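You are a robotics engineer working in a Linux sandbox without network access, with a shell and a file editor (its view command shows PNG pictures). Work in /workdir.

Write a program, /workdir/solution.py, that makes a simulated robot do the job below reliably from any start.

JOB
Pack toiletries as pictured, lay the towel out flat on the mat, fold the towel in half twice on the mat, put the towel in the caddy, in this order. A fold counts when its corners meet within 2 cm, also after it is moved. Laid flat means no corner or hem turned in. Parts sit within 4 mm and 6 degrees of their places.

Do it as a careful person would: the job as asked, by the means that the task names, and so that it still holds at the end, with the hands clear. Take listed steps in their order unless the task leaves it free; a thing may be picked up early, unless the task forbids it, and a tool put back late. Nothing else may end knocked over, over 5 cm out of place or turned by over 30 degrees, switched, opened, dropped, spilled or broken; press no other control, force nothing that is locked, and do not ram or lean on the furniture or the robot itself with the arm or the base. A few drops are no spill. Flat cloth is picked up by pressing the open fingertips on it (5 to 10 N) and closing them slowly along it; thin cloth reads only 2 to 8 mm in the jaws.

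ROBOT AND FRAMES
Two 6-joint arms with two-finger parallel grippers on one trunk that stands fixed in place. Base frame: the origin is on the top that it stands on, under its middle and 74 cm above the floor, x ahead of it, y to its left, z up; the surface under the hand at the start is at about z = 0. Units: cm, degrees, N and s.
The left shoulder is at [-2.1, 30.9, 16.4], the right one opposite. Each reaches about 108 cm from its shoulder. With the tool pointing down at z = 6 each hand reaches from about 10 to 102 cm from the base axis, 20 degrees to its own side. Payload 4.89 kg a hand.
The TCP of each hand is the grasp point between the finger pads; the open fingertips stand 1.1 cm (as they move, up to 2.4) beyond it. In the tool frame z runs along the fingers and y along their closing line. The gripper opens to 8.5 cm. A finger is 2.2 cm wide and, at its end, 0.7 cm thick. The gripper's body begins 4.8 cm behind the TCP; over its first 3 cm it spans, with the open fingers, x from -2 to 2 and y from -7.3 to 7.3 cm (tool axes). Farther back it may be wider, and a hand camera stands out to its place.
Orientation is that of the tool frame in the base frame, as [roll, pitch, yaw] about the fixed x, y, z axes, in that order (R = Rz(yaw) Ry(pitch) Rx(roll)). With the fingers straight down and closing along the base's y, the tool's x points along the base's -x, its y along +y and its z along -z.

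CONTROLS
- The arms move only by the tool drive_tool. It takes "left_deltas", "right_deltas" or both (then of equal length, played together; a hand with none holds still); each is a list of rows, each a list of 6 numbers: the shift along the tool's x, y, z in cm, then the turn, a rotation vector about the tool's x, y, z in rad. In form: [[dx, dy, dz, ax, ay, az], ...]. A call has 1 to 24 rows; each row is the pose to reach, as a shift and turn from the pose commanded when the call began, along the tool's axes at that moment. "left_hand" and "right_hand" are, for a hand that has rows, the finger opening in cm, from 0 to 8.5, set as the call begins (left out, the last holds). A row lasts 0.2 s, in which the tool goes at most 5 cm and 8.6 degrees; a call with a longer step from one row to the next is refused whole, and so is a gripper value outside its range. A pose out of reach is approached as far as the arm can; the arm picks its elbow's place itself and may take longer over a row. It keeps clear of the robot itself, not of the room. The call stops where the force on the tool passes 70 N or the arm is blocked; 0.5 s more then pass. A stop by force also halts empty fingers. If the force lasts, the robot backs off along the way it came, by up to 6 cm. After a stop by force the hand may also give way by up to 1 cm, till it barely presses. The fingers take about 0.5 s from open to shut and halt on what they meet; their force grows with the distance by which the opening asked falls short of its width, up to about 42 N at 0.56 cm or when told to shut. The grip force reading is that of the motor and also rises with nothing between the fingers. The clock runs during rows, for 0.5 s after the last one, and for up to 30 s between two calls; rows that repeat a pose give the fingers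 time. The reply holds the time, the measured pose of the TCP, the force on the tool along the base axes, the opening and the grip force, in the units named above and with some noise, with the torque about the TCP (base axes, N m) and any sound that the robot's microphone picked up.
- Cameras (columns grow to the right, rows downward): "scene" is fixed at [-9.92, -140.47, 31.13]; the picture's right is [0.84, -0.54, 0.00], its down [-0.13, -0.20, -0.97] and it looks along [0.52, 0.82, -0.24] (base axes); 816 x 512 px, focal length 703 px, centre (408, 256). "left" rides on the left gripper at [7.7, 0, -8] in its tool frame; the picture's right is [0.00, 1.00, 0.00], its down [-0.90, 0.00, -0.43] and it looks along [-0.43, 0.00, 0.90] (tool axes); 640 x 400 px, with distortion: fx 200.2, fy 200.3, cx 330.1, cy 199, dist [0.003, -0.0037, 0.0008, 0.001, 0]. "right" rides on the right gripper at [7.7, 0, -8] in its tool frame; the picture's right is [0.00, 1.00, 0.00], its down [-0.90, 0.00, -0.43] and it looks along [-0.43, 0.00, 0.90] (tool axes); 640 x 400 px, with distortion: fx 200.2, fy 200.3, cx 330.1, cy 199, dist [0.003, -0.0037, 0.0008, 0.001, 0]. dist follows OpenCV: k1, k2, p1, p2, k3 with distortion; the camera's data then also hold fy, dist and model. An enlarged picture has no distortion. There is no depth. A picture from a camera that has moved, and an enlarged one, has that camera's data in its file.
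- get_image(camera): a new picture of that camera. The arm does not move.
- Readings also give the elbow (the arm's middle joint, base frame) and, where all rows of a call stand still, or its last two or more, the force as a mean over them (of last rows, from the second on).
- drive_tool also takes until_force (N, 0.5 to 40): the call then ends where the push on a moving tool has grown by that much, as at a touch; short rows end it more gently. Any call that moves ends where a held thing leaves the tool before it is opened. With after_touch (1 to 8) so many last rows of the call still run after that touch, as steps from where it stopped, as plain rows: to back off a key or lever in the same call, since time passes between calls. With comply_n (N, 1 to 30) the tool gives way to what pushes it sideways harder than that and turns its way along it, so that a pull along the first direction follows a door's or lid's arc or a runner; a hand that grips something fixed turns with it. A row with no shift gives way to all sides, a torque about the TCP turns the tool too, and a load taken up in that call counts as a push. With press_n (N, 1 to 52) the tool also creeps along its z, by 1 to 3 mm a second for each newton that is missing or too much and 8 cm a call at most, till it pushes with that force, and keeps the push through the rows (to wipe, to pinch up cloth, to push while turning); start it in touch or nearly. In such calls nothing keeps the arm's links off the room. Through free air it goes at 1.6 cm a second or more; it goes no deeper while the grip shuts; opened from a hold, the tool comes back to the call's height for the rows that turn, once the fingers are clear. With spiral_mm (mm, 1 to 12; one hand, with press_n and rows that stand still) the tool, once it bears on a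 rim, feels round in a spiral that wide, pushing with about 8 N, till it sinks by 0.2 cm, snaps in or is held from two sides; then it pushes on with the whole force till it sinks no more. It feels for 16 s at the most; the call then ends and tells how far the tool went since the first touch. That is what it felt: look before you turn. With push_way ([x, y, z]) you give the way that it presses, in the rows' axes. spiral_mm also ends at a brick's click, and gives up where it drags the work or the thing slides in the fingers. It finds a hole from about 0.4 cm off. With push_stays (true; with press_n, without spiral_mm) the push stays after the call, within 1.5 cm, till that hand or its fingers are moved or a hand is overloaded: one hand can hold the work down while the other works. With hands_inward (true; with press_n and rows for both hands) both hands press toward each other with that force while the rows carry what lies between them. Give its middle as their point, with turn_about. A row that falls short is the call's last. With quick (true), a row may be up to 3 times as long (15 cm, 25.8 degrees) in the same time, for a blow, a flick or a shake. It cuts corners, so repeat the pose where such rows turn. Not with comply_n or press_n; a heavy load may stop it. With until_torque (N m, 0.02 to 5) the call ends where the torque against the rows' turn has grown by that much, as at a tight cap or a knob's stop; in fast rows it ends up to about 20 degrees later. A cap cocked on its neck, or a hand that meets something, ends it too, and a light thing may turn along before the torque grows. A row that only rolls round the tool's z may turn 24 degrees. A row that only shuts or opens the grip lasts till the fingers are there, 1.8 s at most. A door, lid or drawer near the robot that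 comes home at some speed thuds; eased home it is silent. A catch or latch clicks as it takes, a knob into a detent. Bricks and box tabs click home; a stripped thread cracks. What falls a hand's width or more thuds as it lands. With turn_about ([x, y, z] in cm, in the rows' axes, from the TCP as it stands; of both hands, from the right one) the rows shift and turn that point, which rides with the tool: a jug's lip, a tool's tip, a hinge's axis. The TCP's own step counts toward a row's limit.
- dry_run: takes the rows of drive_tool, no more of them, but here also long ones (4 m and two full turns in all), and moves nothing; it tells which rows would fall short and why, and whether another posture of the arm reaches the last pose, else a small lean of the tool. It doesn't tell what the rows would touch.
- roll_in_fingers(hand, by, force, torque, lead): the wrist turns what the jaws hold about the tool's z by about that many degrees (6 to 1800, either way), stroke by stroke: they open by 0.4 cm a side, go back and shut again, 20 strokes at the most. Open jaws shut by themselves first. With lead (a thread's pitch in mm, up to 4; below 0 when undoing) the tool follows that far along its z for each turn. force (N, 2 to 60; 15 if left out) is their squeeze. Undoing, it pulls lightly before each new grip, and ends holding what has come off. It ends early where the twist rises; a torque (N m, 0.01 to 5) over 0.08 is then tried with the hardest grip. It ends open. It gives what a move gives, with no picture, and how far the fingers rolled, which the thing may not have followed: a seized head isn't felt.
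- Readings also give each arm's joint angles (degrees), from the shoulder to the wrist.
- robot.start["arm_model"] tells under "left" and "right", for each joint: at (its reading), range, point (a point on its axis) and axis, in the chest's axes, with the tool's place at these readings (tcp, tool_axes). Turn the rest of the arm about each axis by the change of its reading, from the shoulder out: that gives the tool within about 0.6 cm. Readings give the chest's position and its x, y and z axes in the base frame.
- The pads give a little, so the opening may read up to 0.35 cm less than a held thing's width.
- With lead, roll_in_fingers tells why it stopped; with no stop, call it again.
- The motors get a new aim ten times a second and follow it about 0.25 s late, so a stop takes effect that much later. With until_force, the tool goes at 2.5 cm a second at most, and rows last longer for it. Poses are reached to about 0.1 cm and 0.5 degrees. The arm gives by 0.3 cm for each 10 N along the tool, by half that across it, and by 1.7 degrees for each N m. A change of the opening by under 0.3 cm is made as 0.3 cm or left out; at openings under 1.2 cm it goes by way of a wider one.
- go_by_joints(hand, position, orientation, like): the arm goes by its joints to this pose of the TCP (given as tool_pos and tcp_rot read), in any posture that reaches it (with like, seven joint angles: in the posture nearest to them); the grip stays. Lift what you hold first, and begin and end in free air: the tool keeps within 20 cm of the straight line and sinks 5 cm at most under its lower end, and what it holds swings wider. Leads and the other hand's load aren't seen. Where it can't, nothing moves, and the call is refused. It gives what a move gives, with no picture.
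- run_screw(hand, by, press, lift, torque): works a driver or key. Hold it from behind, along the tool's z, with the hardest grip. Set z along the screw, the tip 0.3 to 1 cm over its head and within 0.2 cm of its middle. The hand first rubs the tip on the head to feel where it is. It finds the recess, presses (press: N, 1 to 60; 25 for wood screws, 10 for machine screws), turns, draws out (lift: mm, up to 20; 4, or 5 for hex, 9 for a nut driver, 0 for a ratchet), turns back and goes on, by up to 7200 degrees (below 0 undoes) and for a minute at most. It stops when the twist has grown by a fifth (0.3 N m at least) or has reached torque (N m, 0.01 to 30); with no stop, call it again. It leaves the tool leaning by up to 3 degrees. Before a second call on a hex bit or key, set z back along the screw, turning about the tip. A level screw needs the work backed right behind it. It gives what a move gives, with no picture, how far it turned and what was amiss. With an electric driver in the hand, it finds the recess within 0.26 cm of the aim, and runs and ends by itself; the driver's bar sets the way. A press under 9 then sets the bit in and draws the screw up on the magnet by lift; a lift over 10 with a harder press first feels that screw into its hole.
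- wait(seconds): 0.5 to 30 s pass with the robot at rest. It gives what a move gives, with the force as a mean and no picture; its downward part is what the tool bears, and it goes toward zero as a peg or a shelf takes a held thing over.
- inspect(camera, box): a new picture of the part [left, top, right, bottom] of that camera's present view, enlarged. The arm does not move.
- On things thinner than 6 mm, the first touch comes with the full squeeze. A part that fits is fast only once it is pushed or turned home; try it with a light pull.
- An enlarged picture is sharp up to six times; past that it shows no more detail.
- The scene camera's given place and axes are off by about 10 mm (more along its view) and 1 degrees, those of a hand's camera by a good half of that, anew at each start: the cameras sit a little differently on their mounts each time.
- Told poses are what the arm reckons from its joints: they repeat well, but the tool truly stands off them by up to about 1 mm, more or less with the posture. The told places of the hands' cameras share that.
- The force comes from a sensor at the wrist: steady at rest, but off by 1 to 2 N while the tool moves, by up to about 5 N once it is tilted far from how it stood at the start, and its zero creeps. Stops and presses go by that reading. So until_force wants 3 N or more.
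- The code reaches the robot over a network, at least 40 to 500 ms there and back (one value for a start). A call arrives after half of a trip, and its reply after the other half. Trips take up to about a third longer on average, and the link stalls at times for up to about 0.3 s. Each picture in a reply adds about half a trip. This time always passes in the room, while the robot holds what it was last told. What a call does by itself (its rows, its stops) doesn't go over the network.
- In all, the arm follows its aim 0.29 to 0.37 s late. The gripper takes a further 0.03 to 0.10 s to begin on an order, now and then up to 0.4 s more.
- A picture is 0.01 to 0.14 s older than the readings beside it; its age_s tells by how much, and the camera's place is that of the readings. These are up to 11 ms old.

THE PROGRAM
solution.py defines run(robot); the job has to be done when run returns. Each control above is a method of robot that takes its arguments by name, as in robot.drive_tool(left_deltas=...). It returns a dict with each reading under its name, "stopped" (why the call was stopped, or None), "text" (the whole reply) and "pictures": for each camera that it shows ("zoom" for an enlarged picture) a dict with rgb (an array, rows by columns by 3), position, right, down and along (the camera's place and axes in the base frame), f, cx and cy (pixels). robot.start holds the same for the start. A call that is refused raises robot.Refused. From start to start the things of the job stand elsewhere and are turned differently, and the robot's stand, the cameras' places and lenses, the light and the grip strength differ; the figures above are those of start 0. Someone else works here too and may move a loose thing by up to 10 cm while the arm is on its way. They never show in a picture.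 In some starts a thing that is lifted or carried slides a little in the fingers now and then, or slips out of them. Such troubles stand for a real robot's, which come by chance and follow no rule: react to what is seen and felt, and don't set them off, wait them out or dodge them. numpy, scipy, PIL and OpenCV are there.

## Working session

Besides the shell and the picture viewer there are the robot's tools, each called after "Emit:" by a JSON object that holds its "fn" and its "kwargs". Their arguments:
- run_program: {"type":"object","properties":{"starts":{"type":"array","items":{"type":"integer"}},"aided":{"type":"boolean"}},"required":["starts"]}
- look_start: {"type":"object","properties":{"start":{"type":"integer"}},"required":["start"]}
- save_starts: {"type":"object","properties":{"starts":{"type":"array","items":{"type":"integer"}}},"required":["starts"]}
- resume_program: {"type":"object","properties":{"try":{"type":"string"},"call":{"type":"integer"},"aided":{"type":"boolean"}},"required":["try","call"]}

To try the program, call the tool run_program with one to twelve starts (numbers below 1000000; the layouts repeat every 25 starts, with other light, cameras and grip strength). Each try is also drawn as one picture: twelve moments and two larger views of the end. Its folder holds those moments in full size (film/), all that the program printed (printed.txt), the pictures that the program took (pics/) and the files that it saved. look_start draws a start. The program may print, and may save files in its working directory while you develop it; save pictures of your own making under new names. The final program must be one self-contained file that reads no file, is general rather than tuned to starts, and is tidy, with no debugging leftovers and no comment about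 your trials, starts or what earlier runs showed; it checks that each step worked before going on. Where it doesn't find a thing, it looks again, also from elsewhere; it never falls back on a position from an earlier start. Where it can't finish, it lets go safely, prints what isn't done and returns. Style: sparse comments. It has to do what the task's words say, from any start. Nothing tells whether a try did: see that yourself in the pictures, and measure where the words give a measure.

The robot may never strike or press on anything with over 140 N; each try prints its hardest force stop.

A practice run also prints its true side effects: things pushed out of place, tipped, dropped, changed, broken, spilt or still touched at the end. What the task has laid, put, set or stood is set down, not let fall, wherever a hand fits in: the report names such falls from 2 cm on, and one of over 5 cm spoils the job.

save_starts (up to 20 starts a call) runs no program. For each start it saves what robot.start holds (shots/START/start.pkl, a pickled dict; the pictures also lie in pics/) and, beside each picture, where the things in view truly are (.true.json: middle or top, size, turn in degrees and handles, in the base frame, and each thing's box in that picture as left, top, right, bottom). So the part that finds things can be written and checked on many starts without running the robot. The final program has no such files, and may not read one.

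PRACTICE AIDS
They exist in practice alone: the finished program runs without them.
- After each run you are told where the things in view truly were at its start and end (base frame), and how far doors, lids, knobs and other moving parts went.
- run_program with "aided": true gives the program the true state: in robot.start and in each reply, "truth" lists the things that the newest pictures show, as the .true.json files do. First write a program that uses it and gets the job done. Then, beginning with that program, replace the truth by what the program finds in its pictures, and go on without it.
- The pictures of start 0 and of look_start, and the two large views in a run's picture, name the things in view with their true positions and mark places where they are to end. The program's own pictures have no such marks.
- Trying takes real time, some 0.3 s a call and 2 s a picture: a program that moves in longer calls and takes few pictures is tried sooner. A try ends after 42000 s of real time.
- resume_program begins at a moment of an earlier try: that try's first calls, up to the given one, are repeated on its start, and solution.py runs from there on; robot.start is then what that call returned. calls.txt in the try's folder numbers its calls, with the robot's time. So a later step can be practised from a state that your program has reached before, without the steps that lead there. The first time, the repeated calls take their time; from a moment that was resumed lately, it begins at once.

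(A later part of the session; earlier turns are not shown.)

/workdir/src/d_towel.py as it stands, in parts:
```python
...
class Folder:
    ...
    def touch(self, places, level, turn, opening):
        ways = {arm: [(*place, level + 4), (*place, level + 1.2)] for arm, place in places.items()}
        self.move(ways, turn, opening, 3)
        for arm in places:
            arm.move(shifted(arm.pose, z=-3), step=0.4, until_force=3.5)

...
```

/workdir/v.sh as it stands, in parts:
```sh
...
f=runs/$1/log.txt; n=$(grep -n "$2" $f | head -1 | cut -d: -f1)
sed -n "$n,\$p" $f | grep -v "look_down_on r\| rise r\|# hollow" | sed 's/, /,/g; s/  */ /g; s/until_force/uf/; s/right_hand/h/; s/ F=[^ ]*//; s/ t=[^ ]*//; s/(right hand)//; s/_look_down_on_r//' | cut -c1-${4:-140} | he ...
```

```bash
cd /workdir && python3 s2.py 144; grep -h "REL" runs/144_start710/log.txt | cut -c1-120; grep -v "look_down_on r\|# hollow" runs/144_start707/log.txt | sed 's/, /,/g; s/  */ /g; s/until_force/uf/; s/right_hand/h/; s/(right hand)//; s/_look_down_on_r//' | cut -c1-220 | tail -50
```

```text
705: f f p0.44 p0.4 @160 once (-1.4 -1.7)(0.0 -1.2) p0.84 @179 twice (0.9 0.1)(0.0 -1.2)(0.1 -1.0) =1.6 t3.6 @207 END (0.3 -0.0)(-0.1 -1.3)(-0.0 -1.1) =1.4 t4.3 c1(-12.9 6.4)
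707: STOP@21 SB@21:carry SB@35:pack STOP@109 SB@109:carry SB@123:pack SB@137:pack REACH@157 REACH@158 # UNFINISHED the right arm was stopped on its way
708: STOP@21 SB@21:carry SB@35:pack f f p0.68 p0.55 @186 once (-0.5 -1.5)(0.0 -0.8) p1.24 @205 twice (0.3 0.1)(0.0 -0.8)(0.6 -1.1) =1.3 t3.1 @232 END (0.1 -0.3)(-0.2 -0.5)(0.4 -1.3) =1.4 t3.9 c1(-12.8 7.6)
710: f STOP@135 STOP@135 f p0.41 p0.44 @162 once (-1.1 -1.9)(0.1 -1.1) p0.89 @181 twice (0.3 0.2)(0.0 -1.2)(0.1 -0.8) =1.4 t3.1 @209 END (0.1 0.1)(0.1 -1.3)(0.2 -0.6) =1.4 t4.0 c1(-13.7 6.1)
712: f f p0.63 p0.53 @155 once (-0.8 -1.9)(0.1 -1.1) p1.01 @174 twice (0.1 0.1)(0.1 -1.1)(0.2 -1.0) =1.2 t3.4 @202 END (-0.3 0.0)(0.1 -1.2)(-0.0 -0.8) =1.3 t3.8 c1(-14.4 5.2)
729: f f p0.48 p0.53 @162 once (-1.2 -1.8)(0.1 -1.4) p0.8 @181 twice (0.8 -0.1)(0.1 -1.4)(0.5 -1.3) =1.5 t2.9 @209 END (0.5 -0.2)(-0.0 -1.3)(0.3 -1.3) =1.3 t3.8 c1(-12.9 7.1)
741: f f p0.43 p0.43 @158 once (-0.3 -2.3)(0.3 -0.8) p0.82 @177 twice (-0.1 0.1)(0.2 -0.9)(0.9 -1.5) =1.9 t3.7 @205 END (-0.3 -0.2)(-0.1 -0.5)(0.5 -1.2) =1.3 t3.8 c1(-14.5 5.9)
766: f f p0.39 p0.52 @158 once (-1.2 -2.2)(0.1 -1.0) p1.09 @177 twice (0.5 0.1)(0.1 -1.0)(0.1 -0.9) =1.2 t3.2 @205 END (0.1 -0.0)(-0.0 -1.3)(-0.0 -0.7) =1.3 t3.8 c1(-13.9 6.7)
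  # REL seen (0.3 0.2)(-0.0 -1.2)(0.1 -0.8) =1.4 c1 [-6.7 -9.5  0.4] z0 2.2 top 3.1
  # REL pinched 0.81 (0.3 0.5)(-0.0 -1.1)(0.1 -0.5) =1.6 c1 [-6.7 -9.5  0.4] z0 2.3 top 5.4
  # REL led 0.35 (0.0 0.5)(0.1 -1.2)(0.1 -0.5) =1.7 c1 [-6.7 -4.2  0.5] z0 2.6 top 10.9
  # REL led 1 (0.1 -0.1)(0.1 -1.4)(0.0 -0.6) =1.4 c1 [-6.5 -4.5  0.7] z0 2.4 top 10.8
  # REL seen (0.1 0.0)(0.2 -1.2)(0.1 -0.6) =1.2 c1 [-6.  -9.1  0.7] z0 2.4 top 7.1
  # REL seen (0.1 0.1)(0.1 -1.3)(0.2 -0.6) =1.4 c1 [-6.4 -9.2  0.7] z0 2.4 top 4.0
124 rise r t=235.4 p=[36.82,-40.48,14.52] r=[180.0,-0.1,90.6] F=[-0.4,0.1,-0.4] o=6.05 g=0.1 
w126
 # seated shampoo [0. 0. 0.] [0. 0. 0.] 0.00 5.00 [ 36.3 -43.49 0. 0.65]
w128
w130
 # upright shampoo [ 36.94 -39.3 2.47 91.08] 4.59
 # other [ 36.68 -36.19 1.65 -74.25] 88.10 1.42
 # agree 0.93
 # resettle shampoo [ 36.78 -40.74 1.8 -88.99] [9.1 4.34 2.73] 52 [ 36.85 -48.48 4.95 -89.35]
131 resettle r t=245.9 p=[36.81,-42.08,14.56] r=[180.0,-51.9,90.7] F=[0.5,1.4,-2.0] o=6.34 g=0.1 {'h': 6.3} 
132 grip r t=251.5 p=[36.73,-42.0,3.0] r=[-179.9,-52.0,91.2] F=[0.3,1.4,-1.4] o=6.34 g=0.1 {'uf': 6} 
133 grip r t=252.8 p=[36.73,-42.02,3.01] r=[-179.9,-52.0,91.2] F=[0.2,1.5,-0.7] o=4.39 g=24.7 {'h': 3.6} 
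 = travel shampoo [36.7,-40.8,1.8] -179.0 90
134 carry r t=257.1 p=[36.81,-47.31,7.5] r=[-179.4,38.1,90.8] F=[-0.6,0.9,-1.4] o=4.39 g=25.4 
 = travel shampoo [36.8,-48.5,6.3] -179.0 0
135 put_down r t=258.9 p=[36.82,-47.32,6.29] r=[-179.5,38.0,90.7] F=[-1.0,0.5,-0.2] o=4.39 g=24.8 {'uf': 4} STOP row 6 : touch 
 = travel shampoo [36.8,-48.5,5.1] -179.0 0
136 put_down r t=260.0 p=[36.82,-47.32,6.29] r=[-179.5,38.0,90.7] F=[-0.9,0.8,-0.4] o=6.05 g=0.2 {'h': 6.0} 
137 resettle r t=262.1 p=[36.77,-44.23,10.25] r=[-179.6,38.0,90.7] F=[-0.8,0.5,-0.9] o=6.05 g=0.0 
 # SETBACK pack:raise Setback
138 rise r t=263.7 p=[36.79,-44.3,14.51] r=[-179.5,38.0,90.7] F=[-0.6,0.5,-0.5] o=6.05 g=0.0 
w140
 # seated shampoo [0. 0. 0.] [0. 0. 0.] 0.00 5.00 [ 36.3 -43.52 0. 0.65]
w142
w144
 # upright shampoo [ 36.83 -48.5 0.42 0.38] 1.03
 # other [ 36.63 -48.69 0.42 0.19] 2.18 0.96
 # agree 0.90
145 pick r t=275.8 p=[36.76,-48.5,14.48] r=[180.0,0.2,179.9] F=[-0.4,-0.2,-0.6] o=4.43 g=0.1 {'h': 4.4} 
146 pick r t=277.2 p=[36.81,-48.44,13.31] r=[-179.9,-0.4,-179.2] F=[-0.3,0.1,0.2] o=4.43 g=0.1 {'uf': 8} 
w147_pick_r
 # close [ 36.82 -48.5 0.4 -179.77] [[0.94 0.95] [1.21 0.89] [0.46 0.95]]
148 grip r t=280.2 p=[36.84,-48.52,8.84] r=[179.9,0.1,179.9] F=[-0.4,0.1,0.4] o=4.43 g=0.1 {'uf': 6} 
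149 grip r t=281.5 p=[36.84,-48.51,8.85] r=[179.9,0.2,179.9] F=[-0.3,-0.1,0.3] o=2.81 g=22.1 {'h': 2.1} 
 = travel shampoo [36.8,-48.5,5.1] -180.0 0
150 carry r t=285.9 p=[39.0,-41.47,13.04] r=[180.0,0.1,-89.2] F=[-0.5,-0.3,-1.1] o=2.81 g=21.6 
 = travel shampoo [39.0,-41.5,9.2] -89.0 0
w151_place_r
 # slid [0. 0. 0.] [ 36.3 -43.52 0. 0.65]
152 place r t=288.8 p=[49.08,-49.08,13.03] r=[180.0,0.1,-89.3] F=[-0.4,0.3,-1.0] o=2.81 g=21.5 
 = travel shampoo [49.1,-49.1,9.2] -89.0 0
153 sink r t=292.9 p=[49.12,-49.09,8.87] r=[179.6,0.3,-89.3] F=[-0.2,-0.1,0.4] o=2.81 g=19.4 {'uf': 5} STOP row 17 : touch 
 = travel shampoo [49.1,-49.1,5.1] -89.0 0
154 sink r t=294.8 p=[49.15,-49.08,8.86] r=[179.6,0.3,-89.3] F=[-2.6,0.8,10.8] o=2.81 g=19.8 {'press_n': 12} 
 # press [0.07 0.01 0.01]
155 place r t=296.8 p=[49.15,-49.09,8.86] r=[179.6,0.3,-89.3] F=[-0.3,-0.3,0.1] o=3.64 g=0.1 {'h': 3.6} 
156 rise r t=298.3 p=[49.14,-49.05,13.78] r=[179.6,0.3,-89.3] F=[-0.1,-0.1,-0.3] o=3.64 g=0.1 
 # UNFINISHED the right arm was stopped on its way
159 rise r t=303.9 p=[49.19,-50.67,28.02] r=[179.7,0.4,-33.6] F=[0.2,0.0,-0.6] o=3.64 g=0.0 
160 rise l t=305.1 p=[36.12,55.05,40.97] r=[180.0,0.0,-179.9] F=[0.6,0.2,0.6] o=8.53 g=0.1 
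```

```bash
cd /workdir && cat src/a_core.py
```

```text
"""Packs the toiletries, lays the towel on the mat, folds it twice and puts it in the caddy.

Lengths are in cm and angles in degrees. A pose is a 4 x 4 matrix in the base frame.
"""
from dataclasses import dataclass

import cv2
import numpy as np
from numpy.linalg import inv, norm
from scipy.ndimage import gaussian_filter1d, map_coordinates
from scipy.spatial import ConvexHull
from scipy.spatial.transform import Rotation


class Unfinished(Exception):
    """A step of the job can't be brought to its end."""


class Setback(Exception):
    """One attempt at a step went wrong; the step may be tried again."""


def expect(condition):
    if not condition:
        raise Setback


# ---------------------------------------------------------------- geometry

DOWN = np.diag([-1.0, 1.0, -1.0, 1.0])
CAMERA_OFFSET = 7.7


def frame(x=0.0, y=0.0, z=0.0, yaw=0.0, pitch=0.0, roll=0.0):
    pose = np.eye(4)
    pose[:3, :3] = Rotation.from_euler("xyz", [roll, pitch, yaw], degrees=True).as_matrix()
    pose[:3, 3] = x, y, z
    return pose


def tool(x, y, z, yaw=0.0):
    """Fingers down; at yaw 0 they close along y and the camera is on the robot's side."""
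    return frame(x, y, z, yaw) @ DOWN


def spot(pose):
    return pose[:3, 3].copy()


def bearing(vector):
    return np.degrees(np.arctan2(vector[1], vector[0]))


def heading(pose):
    return wrap(bearing(pose[:, 1]) - 90)


def wrap(angle, period=360):
    return (angle + period / 2) % period - period / 2


def unit(vector):
    return np.asarray(vector) / (norm(vector, axis=-1, keepdims=True) + 1e-12)


def shifted(pose, x=0.0, y=0.0, z=0.0):
    return frame(x, y, z) @ pose


def at_height(pose, z):
    return shifted(pose, z=z - pose[2, 3])


def turned(pose, turn):
    """The pose turned in its place by a rotation vector in base axes."""
    pose = pose.copy()
    pose[:3, :3] = Rotation.from_rotvec(turn, degrees=True).as_matrix() @ pose[:3, :3]
    return pose


def offset(values):
    return turned(frame(*values[:3]), values[3:6])


def turn_between(a, b):
    return Rotation.from_matrix(b[:3, :3] @ a[:3, :3].T).as_rotvec(degrees=True)


def nearest_turn(pose, yaw):
    """Of a pose and its half turn, the one that heads nearer to this yaw."""
    return pose if abs(wrap(heading(pose) - yaw)) <= 90 else pose @ frame(yaw=180)


def tilt(pose):
    return np.degrees(np.arccos(np.clip(pose[2, 2], -1, 1)))


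def apart(a, b):
    return norm(spot(a) - spot(b))


def apply(pose, points):
    return np.asarray(points) @ pose[:3, :3].T + pose[:3, 3]


def line(a, b, step=4.0):
    shift, turn = spot(b) - spot(a), turn_between(a, b)
    rows = int(max(norm(shift) / step, norm(turn) / 7.5)) + 1
    return [turned(shifted(a, *shift * k), turn * k) for k in np.arange(1, rows + 1) / rows]


def block(length, width, bottom, top, corner=0.0, edge=0.0):
    """Points that span a box with rounded upright corners and rounded level edges."""
    points = []
    for lean in np.radians([0, 30, 60, 90] if edge else [0]):
        radius, inset = corner - edge * (1 - np.cos(lean)), edge * (1 - np.sin(lean))
        for angle in np.radians(np.arange(0, 91, 15) if corner else [0]):
            x = length / 2 - corner + radius * np.cos(angle)
            y = width / 2 - corner + radius * np.sin(angle)
            points += [(i * x, j * y, z) for i in (-1, 1) for j in (-1, 1)
                       for z in (bottom + inset, top - inset)]
    return np.array(points)


def tip_reach(opening):
    """How far the fingertips stand beyond the TCP."""
    return 2.4 - 0.018 * opening ** 2


def hand_shape(opening):
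    """Convex pieces of the gripper in the tool frame."""
    tip, inner = tip_reach(opening), opening / 2
    pad = [(x, y, z) for x in (-1.1, 1.1)
           for y, z in ((inner, tip), (inner + 0.7, tip), (inner, tip - 3.8), (inner + 2, tip - 3.8))]
    link = [(x, y, z) for x in (-1.9, 1.9)
            for y, z in ((inner + 0.3, tip - 3.8), (inner + 3, tip - 4.5), (inner + 3, -7.5), (0, -7))]
    palm = block(7.5, 7.5, -15, -6.5, 3.7)
    return [np.array(piece) * (1, side, 1) for piece in (pad, link) for side in (-1, 1)] + [
        np.vstack([palm, block(4, 6, -5, -4.8)])]


# ---------------------------------------------------------------- motion

class Rig:
    """The robot, its two arms and their latest readings."""

    def __init__(self, robot):
        self.robot = robot
        self.readings = dict(robot.start)
        self.left, self.right = Arm(self, "left", 1), Arm(self, "right", -1)
        self.clicks = 0

    def drive(self, paths, opening=None, **options):
        """Plays each arm's list of poses, all together; tells whether they ran to their end."""
        rows = max(map(len, paths.values()))
        paths = {arm: [arm.pose] + path + path[-1:] * (rows - len(path)) for arm, path in paths.items()}
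        for first in range(0, rows, 24):
            call = dict(options)
            for arm, path in paths.items():
                steps = inv(path[first]) @ np.array(path[first + 1:first + 25])
                turns = Rotation.from_matrix(steps[:, :3, :3]).as_rotvec()
                call[f"{arm.name}_deltas"] = np.hstack([steps[:, :3, 3], turns]).round(5).tolist()
                if opening is not None and first == 0:
                    call[f"{arm.name}_hand"] = float(opening)
            self.readings = self.robot.drive_tool(**call)
            self.clicks += "snap" in str(self.readings.get("heard"))
            if self.readings["stopped"] or "out of reach" in self.readings["text"]:
                return False
        return True


class Arm:
    NEAREST = 26.0
    HAND_LENGTH = 26.0

    def __init__(self, rig, name, side):
        self.rig, self.name, self.side = rig, name, side
        self.foot = np.array([6.0, 42.0 * side])
        self.mount, self.cast = np.eye(4), None

    def reading(self, key):
        return self.rig.readings[f"{self.name}_{key}"]

    @property
    def pose(self):
        return frame(*self.reading("tool_pos"), *self.reading("tcp_rot")[::-1])

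    @property
    def opening(self):
        return self.reading("opening")

    def path(self, *poses, step=4.0):
        ends = [self.pose, *poses]
        return [pose for a, b in zip(ends, poses) for pose in line(a, b, step)]

    def move(self, *poses, step=4.0, **options):
        return self.rig.drive({self: self.path(*poses, poses[-1], step=step)}, **options)

    def stay(self, rows=1, **options):
        return self.rig.drive({self: [self.pose] * rows}, **options)

    def rise(self, by, **options):
        """Backs off upward. After a press the aim lies deeper than the hand, so this comes first."""
        return self.move(shifted(self.pose, z=by), **options)

    def route(self, goal, height):
        """A path up to a free height, around the arm's own foot and down to the goal."""
        start = self.pose
        ends = [at_height(pose, max(height, pose[2, 3])) for pose in (start, goal)]
        keep = min(29, *(norm(pose[:2, 3] - self.foot) for pose in ends))
        middle = []
        for pose in line(*ends, 3.8):
            outward = pose[:2, 3] - self.foot
            middle.append(shifted(pose, *unit(outward) * max(0, keep - norm(outward))))
        return self.path(ends[0], *middle, goal, step=4.6) + [goal]

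    def travel(self, goal, height=14.5, **options):
        for level in (height, height + 6):
            if self.rig.drive({self: self.route(goal, level)}, **options):
                return
            if "force" in str(self.rig.readings["stopped"]):
                break
        raise Unfinished(f"the {self.name} arm was stopped on its way")

    def is_holding(self):
        return self.opening > 0.25 and self.reading("grip_force") > 8

    def put_down(self):
        self.move(at_height(self.pose, 0), step=0.4, until_force=4)
        self.stay(opening=min(8.5, self.opening + 1.6))

    def within_reach(self, pose, wrist=0.0):
        """Close to its own foot the arm gets down only with the wrist leaning outward."""
        outward = apply(pose, (0, 0, -wrist))[:2] - self.foot
        lean = np.clip(3 * (self.NEAREST - norm(outward)), 0, 30)
        return turned(pose, lean * unit([-outward[1], outward[0], 0]))

    def look(self, at=None):
        """A picture of the hand's camera: its whole view, or the part around a point."""
        box = [0, 0, 640, 400]
        if at is not None:
            x, y, z = apply(inv(self.pose @ frame(CAMERA_OFFSET, 0, -8, pitch=-25.6)), at)
            left = int(np.clip(110 + 200 * y / z, 0, 200))
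            top = int(np.clip(62 - 200 * x / z, 0, 125))
            box = [left, top, left + 440, top + 275]
        return View(self, self.rig.robot.inspect(camera=self.name, box=box)["pictures"]["zoom"])
```

```bash
cd /workdir && cat src/c_pack.py
```

```text
# ---------------------------------------------------------------- packing

def upper_frame(part, pose, widest=7.5):
    """A frame in the part's middle, z along its most upright axis and y across a width that the
    jaws can take, and the part's size along that frame's axes."""
    up = np.argmax(abs(pose[2, :3]))
    across = next(axis for axis in (1, 0, 2) if axis != up and part.size[axis] < widest)
    y, z = pose[:3, across], pose[:3, up] * np.sign(pose[2, up])
    middle = pose @ frame(z=part.size[2] / 2)
    middle[:3, :3] = np.transpose([np.cross(y, z), y, z])
    return nearest_turn(middle, -45), part.size[[3 - up - across, across, up]]


def is_hollow(view, part, pose):
    """Tells an open side, with its shaded inner walls, from a plain top."""
    middle, size = upper_frame(part, pose)
    steps = np.linspace(-1, 1, 24) * (0.32 if part is CAP else 0.43)
    grid = np.stack(np.meshgrid(steps, steps, [0.5]), -1)[:, :, 0] * size
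    shade = view.sample(view.log[..., 1], apply(middle, grid))
    note("hollow", part.name, 100 * np.percentile(abs(shade - cv2.GaussianBlur(shade, (0, 0), 2)), 60))
    return np.percentile(abs(shade - cv2.GaussianBlur(shade, (0, 0), 2)), 60) > 0.025


def by_label(views, pose):
    """The bottle's pose, turned so that its label is on its -y side."""
    side, view = max(((apply(inv(pose), spot(view.camera))[1], view) for view in views), key=lambda s: abs(s[0]))
    face = [(x, 1.4 * np.sign(side), z) for x in (-1, 0, 1) for z in (3.2, 4, 4.8)]
    labelled = view.sample(view.mask(PURPLE), apply(pose, face)).mean() < 0.5
    return pose if labelled == (side < 0) else pose @ frame(yaw=180)


def posture(part, sightings, rough):
    """The pose that explains the sightings best: upright, else leaning or lying."""
    def misfit(pose):
        return np.mean([s.misfit(pose) + 3 * max(0, 0.9 - s.agreement(pose)) for s in sightings])

    upright = min((fit(sightings, rough @ frame(z=0.4, yaw=yaw), UPRIGHT) for yaw in (0, 90)), key=misfit)
    note("upright", part.name, upright, misfit(upright))
    if misfit(upright) < 0.8:
        return upright
    guesses = [rough @ frame(0, 0, 2, yaw, *lean) @ frame(z=-part.size[2] / 2)
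               for yaw in (0, 90, 180, 270) for lean in ((0, 0), (35, 0), (0, 35), (90, 0), (0, 90))]
    other = min((fit(sightings, guess, ANYHOW) for guess in guesses), key=misfit)
    note("other", other, tilt(other), misfit(other))
    if misfit(other) > 0.75 * misfit(upright) or abs(wrap(tilt(other), 180)) < {BOTTLE: 15, CAP: 45}.get(part, 4):
        return upright
    if part is CAP:
        half = frame(z=part.size[2] / 2)
        return frame(*spot(other @ half), bearing(other[:, 2]), 90) @ inv(half)
    return other


class Packer:
    """Puts the five parts into the caddy with one hand, in the leaflet's order."""

    LOOK_HEIGHT = 14.5
    CARRY_HEIGHT = 4.6

    def __init__(self, arm):
        self.arm = arm
        self.caddy = None
        self.poses = {}
        self.handled = set()
        self.near_misses = 0
        self.bottle_play = np.zeros(3)

    def run(self):
        self.find_caddy()
        for part in PARTS:
            for _ in range(20):
                try:
                    self.pack(part)
                    break
                except Setback:
                    note("SETBACK", where())
                    self.back_off()
            else:
                raise Unfinished(f"the {part.name} would not go into its place")

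    def pack(self, part):
        """A slipped part may lie anyhow; just by its seat it is slid in, or lifted out if that fails twice."""
        if part in self.handled and self.is_seated(part, 0.9 if part is CAP else 0.3):
            if not part.clicks or self.press_home(part):
                return
        sightings = self.find(part)
        pose = self.poses[part]
        by_seat = part in (DISH, SOAP, LID) and apart(pose, self.seat(part)) < 4
        self.near_misses = self.near_misses + 1 if by_seat else 0
        if self.near_misses % 3 and tilt(pose) < 30:
            self.slide(part, self.seat(part))
            raise Setback
        if by_seat or tilt(pose) > 1 or self.is_cramped(part):
            self.resettle(part)
            raise Setback
        self.place(part, self.pick(part, sightings))
        expect(self.is_seated(part))

    def check(self):
        """The lid and the cap, on top of the rest, show whether all is still in place."""
        for part in (LID, CAP):
            if not self.is_seated(part):
                raise Unfinished(f"the {part.name} has left its place")

    def back_off(self):
        if self.arm.is_holding():
            self.arm.put_down()
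        self.arm.rise(max(1, self.LOOK_HEIGHT - self.arm.pose[2, 3]), step=2)

    def seat(self, part):
        seat = self.caddy @ frame(*part.seat, -90)
        return shifted(seat, *self.bottle_play) if part is CAP else seat

    # finding

    def find_caddy(self):
        """Finds the caddy, calibrates the hand's camera on it and notes where the parts stand."""
        arm = self.arm
        for y in (-45, -80, -15) * 2:
            arm.travel(tool(34, y, 40), 38)
            for guess, sighting in arm.look().candidates(CADDY):
                guess = fit([sighting], guess, ON_LEVEL)
                if sighting.agreement(guess) < 0.7:
                    continue
                x, y, _ = spot(guess)
                views = []
                for pose in (tool(39, y + 12, 24), tool(40, y + 10, 22, -160), tool(x + 11, y, 14.5, -90)):
                    arm.travel(pose, 22)
                    views.append(arm.look(apply(pose, (8, 0, 20))))
                    guess = fit([views[-1].sighting(CADDY, guess)], guess, ON_LEVEL)
                found, gap = calibrate(arm, views, {CADDY: guess})
                note("calibrated", gap, found[CADDY])
                if gap < 0.6:
                    self.caddy = min((found[CADDY], found[CADDY] @ frame(yaw=180)), key=lambda pose: views[0].sample(
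                        views[0].log[..., 2], apply(pose, [BOTTLE.seat]))[0])
                    for view in views[:2]:
                        self.notice(view, PARTS)
                    return
                arm.mount = np.eye(4)
        raise Unfinished("the caddy was not found")

    def follow_caddy(self, view, least=0.0):
        """Tells how far the caddy has moved; a picture of a part of it can't tell less than the least."""
        pose = self.caddy
        for _ in range(2):
            seen = view.sighting(CADDY, pose)
            pose = fit([seen], pose, ON_LEVEL)
        if seen.agreement(pose) < seen.agreement(self.caddy) - 0.03:
            note("TAG [stray caddy fit]")
            return 0
        moved = norm(apply(pose, DISH.seat) - apply(self.caddy, DISH.seat))
        if moved > least:
            self.caddy = pose
        return moved

    def notice(self, view, parts):
        """Keeps the places of those parts that the picture shows standing upright."""
        for part in parts:
            for rough, sighting in view.candidates(part):
                pose = max((fit([sighting], rough @ frame(z=0.4, yaw=yaw), ON_LEVEL) for yaw in (0, 90)),
                           key=sighting.agreement)
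                if sighting.agreement(pose) > 0.75 and self.may_be(part, view, pose):
                    self.poses[part] = pose

    def may_be(self, part, view, pose):
        """The dish and its lid have one colour and size; once handled, either may have turned over."""
        if part.colour is not GREEN:
            return True
        if part not in self.handled:
            return is_hollow(view, part, pose) == (part is DISH)
        twin = self.poses.get(LID if part is DISH else DISH)
        return twin is None or norm((twin - pose)[:2, 3]) > 1.2 or is_hollow(view, part, pose) == (part is DISH)

    def look_down_on(self, point, aside=(0, 2)):
        x, y = np.clip(point[0] + aside[0], 31, 50), point[1] + aside[1] - CAMERA_OFFSET
        self.arm.travel(tool(x, y, self.LOOK_HEIGHT, -90))
        return self.arm.look(point)

    def whereabouts(self, part):
        """Where the part was last seen, then where its colour shows from elsewhere."""
        if part in self.poses:
            yield self.poses[part]
        y = self.caddy[1, 3]
        for lookout in (tool(38, y + 6, 26, -90), tool(40, y + 18, 28), tool(39, y, 30), tool(39, y + 38, 30),
                        tool(34, y + 14, 30, -150)):
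            self.arm.travel(lookout, opening=8.5)
            view = self.arm.look(apply(lookout, (8, 0, 20)))
            self.follow_caddy(view)
            yield from (rough for rough, _ in view.candidates(part))

    def find(self, part):
        """Measures the part's pose from two sides and returns the sightings."""
        for place in self.whereabouts(part):
            above = self.look_down_on(spot(place))
            for rough, first in sorted(above.candidates(part), key=lambda found: apart(found[0], place)):
                agreement, pose, second = self.second_look(part, rough, first)
                if agreement < 0.6 or not self.may_be(part, above, pose):
                    continue
                if part is BOTTLE:
                    pose = by_label([above, second.view], pose)
                elif abs(tilt(pose) - 90) > 40:
                    right_side_up = part is SOAP or is_hollow(above, part, pose) == (part is DISH)
                    pose = pose if right_side_up == (tilt(pose) < 90) else pose @ frame(z=part.size[2], roll=180)
                if PARTS.index(part) < PARTS.index(BOTTLE):
                    self.notice(second.view, [BOTTLE])
                self.poses[part] = pose
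                return [first, second]
        raise Unfinished(f"the {part.name} was not found")

    def second_look(self, part, rough, first):
        """Agreement, pose and sighting from one side; a fallen part may stand out only from the other."""
        best, side = (0, None, None), -7 if rough[0, 3] > 38 else 7
        for x in (side, -side):
            view = self.look_down_on(spot(rough), (x, 9))
            for _, second in sorted(view.candidates(part), key=lambda found: apart(found[0], rough))[:1]:
                pose = posture(part, [first, second], rough)
                agreement = min(first.agreement(pose), second.agreement(pose))
                note("agree", agreement)
                if agreement > best[0]:
                    best = agreement, pose, second
            if best[0] > (0.85 if part in self.handled else 0.6):
                break
        return best

    def is_seated(self, part, slack=0.4):
        view = self.look_down_on(spot(self.seat(part)))
        self.follow_caddy(view)
        seat = self.seat(part)
        seen = view.sighting(part, seat)
        pose = fit([seen], seat, ON_LEVEL)
        note("seated", part.name, spot(pose) - spot(seat), turn_between(seat, pose), seen.agreement(pose), seen.misfit(pose), self.caddy)
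        if part is BOTTLE:
            self.bottle_play = spot(pose) - spot(seat)
        if part.colour is GREEN and is_hollow(view, part, pose) != (part is DISH):
            return False
        return apart(pose, seat) < slack and seen.agreement(pose) > 0.8 and \
            (part is CAP or norm(turn_between(seat, pose)) < 5)

    # handling

    def grasp(self, part):
        pose = nearest_turn(self.poses[part], -45)
        x, y, z = spot(pose)
        tips = tool(x, y, z + part.grip_height, -90 if part is CAP else heading(pose))
        return self.arm.within_reach(tips) @ frame(z=-tip_reach(part.grip_width))

    def is_cramped(self, part):
        """The dish's low rim gives no hold to a leaning hand; by the bottle the cap can't be taken squarely."""
        if part is CAP:
            return self.is_by_bottle(self.poses[part])
        return part is DISH and tilt(self.grasp(part) @ DOWN) > 2 and not self.is_in_bay(self.poses[part])

    def is_by_bottle(self, pose):
        return norm((self.seat(CAP) - pose)[:2, 3]) < 8

    def round_grip(self, middle, size):
        """The frame to take the cap in and its size there; by the bottle the hand is edge-on and leans away."""
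        x, y, z = spot(self.seat(CAP)) - spot(middle)
        lying = size[2] > CAP.size[2]
        yaw = heading(middle) if lying else -90
        if z < 2 or not self.is_by_bottle(middle):
            return frame(*spot(middle), yaw), size
        quarters = round((bearing((x, y)) - yaw) / 90)
        yaw = yaw + 90 * quarters if lying else bearing((x, y))
        return nearest_turn(frame(*spot(middle), yaw, -15), -45), size[[1, 0, 2]] if quarters % 2 else size

    def pick(self, part, sightings):
        """Takes hold of an upright part after a last close look; returns its pose in the tool frame."""
        arm = self.arm
        rise = part.size[2] - part.grip_height + 1.5
        hover = shifted(self.grasp(part), z=rise)
        arm.travel(at_height(hover, self.LOOK_HEIGHT), opening=part.grip_width + 1.6)
        expect(arm.move(hover, until_force=8))
        sightings = [*sightings, arm.look(spot(self.poses[part])).sighting(part, self.poses[part])]
        pose = fit(sightings, self.poses[part], UPRIGHT)
        note("close", pose, np.array([(s.misfit(pose), s.agreement(pose)) for s in sightings]))
        expect(apart(pose, self.poses[part]) < 0.5 and sightings[-1].agreement(pose) > 0.6)
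        self.poses[part] = pose
        grasp = self.grasp(part)
        self.grip(part, part.grip_width, shifted(grasp, z=rise - 0.7), grasp)
        x, _, z = apply(inv(arm.pose), spot(pose))
        squared = nearest_turn(frame(*apply(arm.pose, (x, 0, z)), heading(arm.pose)),
                               heading(pose if part is BOTTLE else arm.pose))
        return inv(arm.pose) @ squared

    def grip(self, part, width, hover, grasp):
        arm, across = self.arm, grasp[:2, 1]
        self.handled.add(part)
        tips = grasp @ frame(z=tip_reach(width))
        for side in (-1, 1):
            if self.is_wall_between(tips, tips @ frame(0, side * (width / 2 + 1.2))):
                self.make_room(part, -side * across)
        if not arm.move(hover, grasp, until_force=6) and apart(arm.pose, grasp) > 0.5:
            arm.stay(4, press_n=6)
            moment = arm.reading("moment")
            self.make_room(part, across * np.sign(across @ (moment[1], -moment[0])))
        if not arm.stay(2, opening=width - 0.7) or abs(arm.opening - width) > 0.5:
            arm.stay(opening=min(8.5, width + 2.5))
            raise Setback

    def make_room(self, part, away):
        """One finger finds no room: slides the part away from that side by its top, for another attempt."""
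        note("blocked", away)
        self.arm.rise(4, step=1)
        middle, size = upper_frame(part, self.poses[part])
        if self.is_in_bay(middle):
            away = unit((self.caddy - middle)[:2, 3])
        if size[2] < 5:
            self.slide(part, shifted(middle, *2.5 * away))
        raise Setback

    def slide(self, part, goal):
        """Takes the part's middle to the goal under fingertips that press on its top."""
        arm = self.arm
        middle, size = upper_frame(part, self.poses[part])
        opening = max(0, size[0] - 4.5)
        top = nearest_turn(tool(*apply(middle, (0, 0, size[2] / 2)), heading(middle) + 90), -45)
        top = arm.within_reach(top) @ frame(z=-tip_reach(opening))
        note("slide", middle, tilt(middle), goal)
        arm.travel(at_height(top, self.LOOK_HEIGHT), opening=opening)
        expect(arm.move(shifted(top, z=2), until_force=6))
        arm.move(shifted(top, z=-2), step=0.4, until_force=4)
        way, turn = (goal - middle)[:2, 3], wrap(heading(goal) - heading(middle), 180)
        arm.move(turned(shifted(arm.pose, *way + 0.3 * unit(way)), (0, 0, turn)), step=0.3, press_n=3)

    def carry(self, part, held, goal, height):
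        """Carries the part low over the table, on the robot's side of the standing bottle."""
        arm = self.arm
        start = arm.pose @ held
        stops = [at_height(pose, max(height, start[2, 3] + 1.5)) for pose in (start, goal)]
        if BOTTLE in self.poses and BOTTLE not in self.handled and not self.is_in_bay(start):
            lane = self.poses[BOTTLE][0, 3] - 9.5
            stops[1:1] = [shifted(pose, x=min(0, lane - pose[0, 3])) for pose in stops]
        stops.append(at_height(goal, max(height, goal[2, 3])))
        stops[1:] = map(arm.within_reach, stops[1:])
        arrived = arm.move(*(pose @ inv(held) for pose in stops), step=1.6)
        self.poses[part] = at_height(arm.pose @ held, 0.4)
        expect(arrived)

    def is_in_bay(self, pose):
        x, y, _ = apply(inv(self.caddy), spot(pose))
        return -17 < x < 7.5 and abs(y) < 9

    def is_wall_between(self, tips, finger):
        x = apply(inv(self.caddy), spot(tips))[0]
        return x < 7.5 and finger[2, 3] < CADDY.size[2] and self.is_in_bay(tips) != self.is_in_bay(finger)

    def resettle(self, part):
        """Lays a leaning or lying part in the empty towel bay; from there, turns it up by a quarter."""
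        arm, pose = self.arm, self.poses[part]
        in_dish = part is SOAP and apart(pose, self.seat(part)) < 4.5
        middle, size = upper_frame(part, pose, 5 if in_dish else 7.5)
        goal = self.caddy @ frame(0.5, 3, 0.4 + size[2] / 2, -90)
        lean, height = 0, size[2] / 2 + (2 if self.is_in_bay(middle) and tilt(middle) < 8 else self.CARRY_HEIGHT)
        if part is CAP:
            middle, size = self.round_grip(middle, size)
        elif tilt(middle) < 12:
            middle = frame(*spot(middle), heading(middle))
        if part is BOTTLE and middle[:3, 0] @ pose[:3, 2] < -0.7:
            goal = goal @ frame(3, yaw=150)
        elif tilt(pose) > 60 and apart(middle, goal) < 2 and norm(turn_between(middle, goal)) < 20:
            goal = self.caddy @ frame(0.5, -5, 0.4 + size[0] / 2, -90, -90)
            lean, height = 52, norm(size[::2]) / 2 + 1.5
        half = size[2] / 2
        depth = min(half - 1.3, 2) if lean else min(half - 0.6, 2.4 - half, 0.2 if in_dish else 2)
        grasp = middle @ DOWN @ frame(0.3 * bool(lean), 0, depth, pitch=lean)
        grasp = (grasp if lean else arm.within_reach(grasp, arm.HAND_LENGTH)) @ frame(z=-tip_reach(size[1]))
        note("resettle", part.name, middle, size, lean, goal)
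        arm.travel(at_height(grasp, self.LOOK_HEIGHT), opening=min(8.5, size[1] + 2))
        self.grip(part, size[1], shifted(grasp, z=3), grasp)
        self.carry(part, inv(arm.pose) @ middle, goal, height)
        arm.put_down()
        arm.move(arm.pose @ frame(z=-5), step=1)

    def place(self, part, held):
        arm, clicks = self.arm, self.arm.rig.clicks
        above = max(self.CARRY_HEIGHT, part.seat[2] + 2.2) - part.seat[2]
        for _ in range(4):
            self.carry(part, held, self.caddy @ frame(2.7, 2, self.CARRY_HEIGHT, -90), self.CARRY_HEIGHT)
            view = arm.look()
            if self.follow_caddy(view, least=0.5) < 1:
                break
        goal = self.seat(part) @ inv(self.slid(view, part, held))
        note("slid", spot(self.slid(view, part, held)) - spot(held), self.caddy)
        expect(arm.move(at_height(arm.pose, goal[2, 3] + above), shifted(goal, z=above), step=1.6))
        around = [shifted(goal, *apply(frame(yaw=yaw), (0.2, 0, 0))) for yaw in (90, 270, 30, 210, 150, 330)]
        if not any(self.sink(part, held, aim) for aim in (goal, *around)):
            expect(arm.rise(1.5, step=0.5))
            expect(arm.move(arm.within_reach(shifted(self.poses[part], z=above)) @ inv(held), step=1.6))
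            raise Setback
        self.poses[part] = self.seat(part)
        arm.stay(opening=part.grip_width + 0.8)
        arm.rise(part.size[2] - part.grip_height + 2.5, step=2)
        if part.clicks and arm.rig.clicks == clicks:
            expect(self.press_home(part))

    def sink(self, part, held, goal):
        """Lowers the held part and presses on it; if it doesn't go in, lifts it off again."""
        arm, clicks = self.arm, self.arm.rig.clicks
        arm.move(at_height(goal, arm.pose[2, 3]), shifted(goal, z=-0.3), step=0.3, until_force=5)
        for _ in range(2):
            expect(arm.reading("grip_force") > 8)
            arm.stay(6, press_n=12)
            note("press", spot(arm.pose) - spot(goal))
            if arm.rig.clicks > clicks or arm.pose[2, 3] < goal[2, 3] + 0.3 or \
                    (arm.pose @ self.slid(arm.look(), part, held))[2, 3] < part.seat[2] + 0.25:
                return True
        expect(arm.rise(1.2, step=0.5))
        return False

    def slid(self, view, part, held):
        """The part's pose in the tool frame, as far as it has slid down between the fingers."""
        pose = self.arm.pose @ held
        sunk = pose[2, 3] - fit([view.sighting(part, pose)], pose, SLID_DOWN)[2, 3]
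        return held @ frame(z=-sunk) if sunk > 0.25 else held

    def press_home(self, part):
        """Presses on a lid or cap with the shut fingers; tells whether it has clicked or sits low enough."""
        arm, clicks = self.arm, self.arm.rig.clicks
        top = self.seat(part) @ frame(z=part.size[2] + tip_reach(0)) @ DOWN
        arm.stay(opening=0)
        arm.travel(shifted(top, z=1.8), 0)
        arm.move(shifted(top, z=-0.5), step=0.3, until_force=5)
        note("top", spot(arm.pose) - spot(top))
        on_top = abs(arm.pose[2, 3] - top[2, 3] - 0.2) < 0.5
        for force in (20, 35, 52, 52):
            if on_top and arm.rig.clicks == clicks:
                arm.stay(4, press_n=force)
                note("push", spot(arm.pose) - spot(top))
        home = on_top and (arm.rig.clicks > clicks or arm.pose[2, 3] < top[2, 3] + 0.15)
        arm.rise(4, step=2)
        return home
```

```bash
cd /workdir && grep -E "^15[6-9] " runs/144_start707/log.txt | cut -c1-900; tail -6 runs/144_start707/calls.txt | cut -c1-300; grep -E "^13[4-6] " runs/144_start710/log.txt | cut -c1-500
```

```text
156 rise r t=298.3 p=[49.14, -49.05, 13.78] r=[179.6, 0.3, -89.3] F=[-0.1, -0.1, -0.3] o=3.64 g=0.1   
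157 look_down_on r t=300.9 p=[49.19, -50.77, 14.5] r=[179.7, 0.4, -33.5] F=[-0.2, 0.4, -0.5] o=3.64 g=0.1   ['right hand out of reach, approached as far as the arm can: row 9 (row 9: joint 6 at its end (1 is at the shoulder); short by 0.3 cm and 4.0 degrees)']
158 look_down_on r t=302.2 p=[49.24, -50.67, 20.49] r=[179.7, 0.4, -33.6] F=[-0.3, 0.1, -0.4] o=3.64 g=0.0   ['right hand out of reach, approached as far as the arm can: row 3 (row 3: joint 6 at its end (1 is at the shoulder); short by 0.3 cm and 7.0 degrees)']
159 rise r t=303.9 p=[49.19, -50.67, 28.02] r=[179.7, 0.4, -33.6] F=[0.2, 0.0, -0.6] o=3.64 g=0.0   
155 296.8 s drive_tool
156 298.3 s drive_tool
157 300.9 s drive_tool
158 302.2 s drive_tool
159 303.9 s drive_tool
160 305.1 s drive_tool
134 draw l t=271.6 p=[41.68, -25.35, 1.96] r=[179.9, 0.2, 89.8] F=[-1.3, 1.5, 5.3] o=7.55 g=1.8 {'press_n': 5}  
134 draw r t=271.6 p=[41.67, -51.73, 1.71] r=[176.1, -0.4, -89.6] F=[-1.5, 2.4, 7.2] o=7.7 g=2.6 {'press_n': 5}  
135 lift l t=272.7 p=[41.64, -25.29, 6.7] r=[179.8, 0.2, 89.8] F=[0.0, -0.4, -0.3] o=7.51 g=0.1  STOP row 3 (right hand): the held thing left the tool; the commanded pose is now the measured one 
135 lift r t=272.7 p=[41.67, -51.69, 6.5] r=[176.4, -0.5, -89.5] F=[0.1, 0.5, -0.4] o=7.51 g=0.0  STOP row 3 (right hand): the held thing left the tool; the commanded pose is now the measured one 
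136 park l t=278.5 p=[35.9, 44.93, 32.03] r=[179.9, -0.2, 179.9] F=[0.5, -0.3, -0.3] o=7.51 g=0.1   
```

```bash
cd /workdir; for r in 141 140 139 138 137 136 135 107; do echo "== $r"; ls runs/${r}_*/log.txt >/dev/null 2>&1 && python3 s2.py $r | sed 's/SB@[^ ]* //g; s/STOP@[^ ]* //g; s/@[0-9]* //g; s/ p[0-9.]*//g' | cut -c1-170; done; diff tmp/src_142/d_towel.py src/d_towel.py
```

```text
== 141
300: f f once (-0.3 -1.3)(-0.3 -0.5) twice (-0.2 0.4)(-0.3 -0.5)(0.2 -0.8) =1.3 t3.5
309: f f f once (-0.3 -0.8)(-0.2 -0.2) twice (-0.4 0.6)(-0.1 -0.3)(0.1 -0.6) =1.3 t3.3
311: f f once (0.0 -1.0)(-0.1 -0.3) twice (0.0 -0.1)(-0.2 -0.4)(0.2 -0.8) =0.8 t3.3
314: f f once (-0.4 -1.5)(-0.2 -0.6) twice (-0.4 0.7)(-0.2 -0.6)(0.0 -0.7) =1.5 t3.3
319: f f once (0.1 -0.7)(-0.4 -0.3) twice (-0.5 0.3)(-0.4 -0.3)(0.2 -0.7) =1.2 t3.4
322: f f once (-0.2 -1.1)(-0.5 -0.6) twice (0.2 0.2)(-0.6 -0.6)(0.6 -1.5) =1.7 t3.4
323: f f once (-0.1 -1.2)(-0.1 -0.6) twice (-0.3 -0.2)(-0.1 -0.7)(0.5 -1.4) =1.5 t3.5
324: f f f once (-0.3 -1.3)(-0.2 -0.9) twice (-0.3 0.0)(-0.1 -0.9)(0.2 -0.9) =1.0 t3.1
405: f f once (-0.3 -0.9)(-1.0 -0.3) twice (-0.7 0.3)(-0.9 -0.3)(-0.3 -0.8) =1.2 t3.5
410: f f once (-0.4 -1.2)(-0.4 -0.4) twice (-0.5 -0.1)(-0.4 -0.6)(-0.2 -0.9) =0.9 t3.4
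== 140
616: twice (-0.8 -0.3)(-0.6 -0.6)(0.0 -1.2) =1.2 t3.5
== 139
616:
== 138
616:
== 137
616: once (-0.3 -1.4)(-0.5 -0.5) twice (0.0 -0.5)(-0.6 -0.6)(0.1 -1.2) =1.2 t3.3
== 136
616: twice (1.1 -1.0)(-0.5 -0.6)(2.2 -1.8) =3.0 t3.4
== 135
616: twice (1.1 -1.0)(-0.5 -0.6)(2.2 -1.8) =3.0 t3.4 twice (1.3 -0.9)(-0.5 -0.6)(2.5 -1.6) =3.2 t3.4
== 107
305: f f once (-0.4 -1.1)(-0.7 -0.4) twice (-0.5 0.4)(-0.7 -0.4)(-0.1 -0.6) =1.1 t3.4 END (-0.7 0.2)(-0.7 -0.3)(-0.1 -0.7) =1.1 t3.7 c1(-14.4 6.4)
309: f f f f once (-0.3 -1.0)(-0.1 -0.4) twice (-0.4 0.3)(-0.1 -0.4)(0.2 -0.8) =1.3 t3.3 END (-0.3 -0.5)(-0.2 -0.5)(0.1 -1.0) =1.0 t4.0 c1(-13.7 6.9)
313: f f once (-0.4 -1.3)(0.2 -0.8) twice (-1.1 0.4)(0.1 -0.7)(-0.4 -1.0) =1.6 t3.5 END (-0.8 0.4)(0.1 -0.4)(-0.0 -0.7) =1.4 t4.1 c1(-14.6 4.7)
314: f f once (-0.8 -1.5)(-0.1 -0.8) twice (0.0 0.5)(0.0 -0.8)(-0.1 -1.0) =1.5 t3.2 END (-0.0 -0.1)(-0.0 -0.5)(0.1 -0.9) =0.9 t4.1 c1(-14.1 5.6)
316: f f once (-0.3 -0.9)(-0.1 -0.2) twice (-0.4 0.1)(-0.2 -0.2)(0.1 -0.9) =1.1 t3.4 END (-0.5 -0.4)(-0.2 -0.2)(0.1 -1.0) =1.0 t3.7 c1(-14.4 5.8)
317: f f once (-0.1 -0.9)(-0.3 -0.4) twice (-0.2 0.4)(-0.2 -0.4)(0.8 -0.6) =1.4 t3.5 END (-0.0 -0.5)(-0.1 -0.5)(0.9 -1.1) =1.4 t3.9 c1(-14.4 7.7)
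318: f f once (0.1 -1.4)(0.2 -0.5) twice (-0.6 0.4)(0.2 -0.5)(0.2 -1.1) =1.7 t3.9 END (-0.6 0.2)(-0.0 -0.3)(0.2 -1.0) =1.4 t3.9 c1(-14.4 5.7)
320: f f once (-0.9 -1.2)(-0.7 -0.6) twice (0.4 0.1)(-0.8 -0.6)(0.2 -0.8) =1.4 t3.4 END (0.1 -0.3)(-0.5 -0.3)(0.1 -1.1) =1.1 t4.0 c1(-13.3 8.5)
321: f f once (-0.5 -1.0)(-0.2 -0.4) twice (-1.1 0.4)(-0.3 -0.4)(-0.6 -0.6) =1.2 t3.4 END (-1.3 0.7)(-0.4 -0.4)(-0.5 -0.3) =1.5 t3.7 c1(-14.8 5.2)
322: f f once (-0.2 -1.1)(0.0 -0.5) twice (-1.0 0.6)(0.0 -0.5)(-0.8 -0.8) =1.5 t3.5 END (-1.5 0.5)(-0.2 -0.2)(-0.9 -0.5) =1.6 t4.0 c1(-14.5 5.4)
323: f f once (-0.5 -1.5)(-0.1 -0.9) twice (-0.4 -0.1)(-0.1 -1.0)(-0.3 -1.1) =1.1 t3.1 END (-0.5 -0.4)(-0.1 -0.9)(-0.2 -1.0) =1.0 t4.0 c1(-14.1 6.0)
324: f f f once (-0.2 -1.2)(-0.3 -0.5) twice (-0.7 0.6)(-0.3 -0.5)(0.2 -1.0) =1.8 t3.8 END (-0.8 0.2)(-0.3 -0.4)(0.1 -1.2) =1.7 t4.2 c1(-13.6 6.9)
92c92
<         return np.array([0.58 * stripe_end + 0.72 * hem + 0.12, 1.32 * (along[last] - 17.8) - 0.65 * (crease - 21.8)])
---
>         return np.array([0.58 * stripe_end + 0.72 * hem + 0.33, 1.32 * (along[last] - 17.8) - 0.65 * (crease - 21.7)])
182c182
<             if tuck is not None or towel.bare_end() > 2.5:
---
>             if tuck is not None or towel.bare_end() > 2.8:
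335c335
<         holds = {self.rig.left: 6.1 * along_ends - (0, 2.83), self.rig.right: 7.05 * along_ends + (0, 1.76)}
---
>         holds = {self.rig.left: 6.1 * along_ends - (0, 3.1), self.rig.right: 7.05 * along_ends + (0, 1.52)}
```

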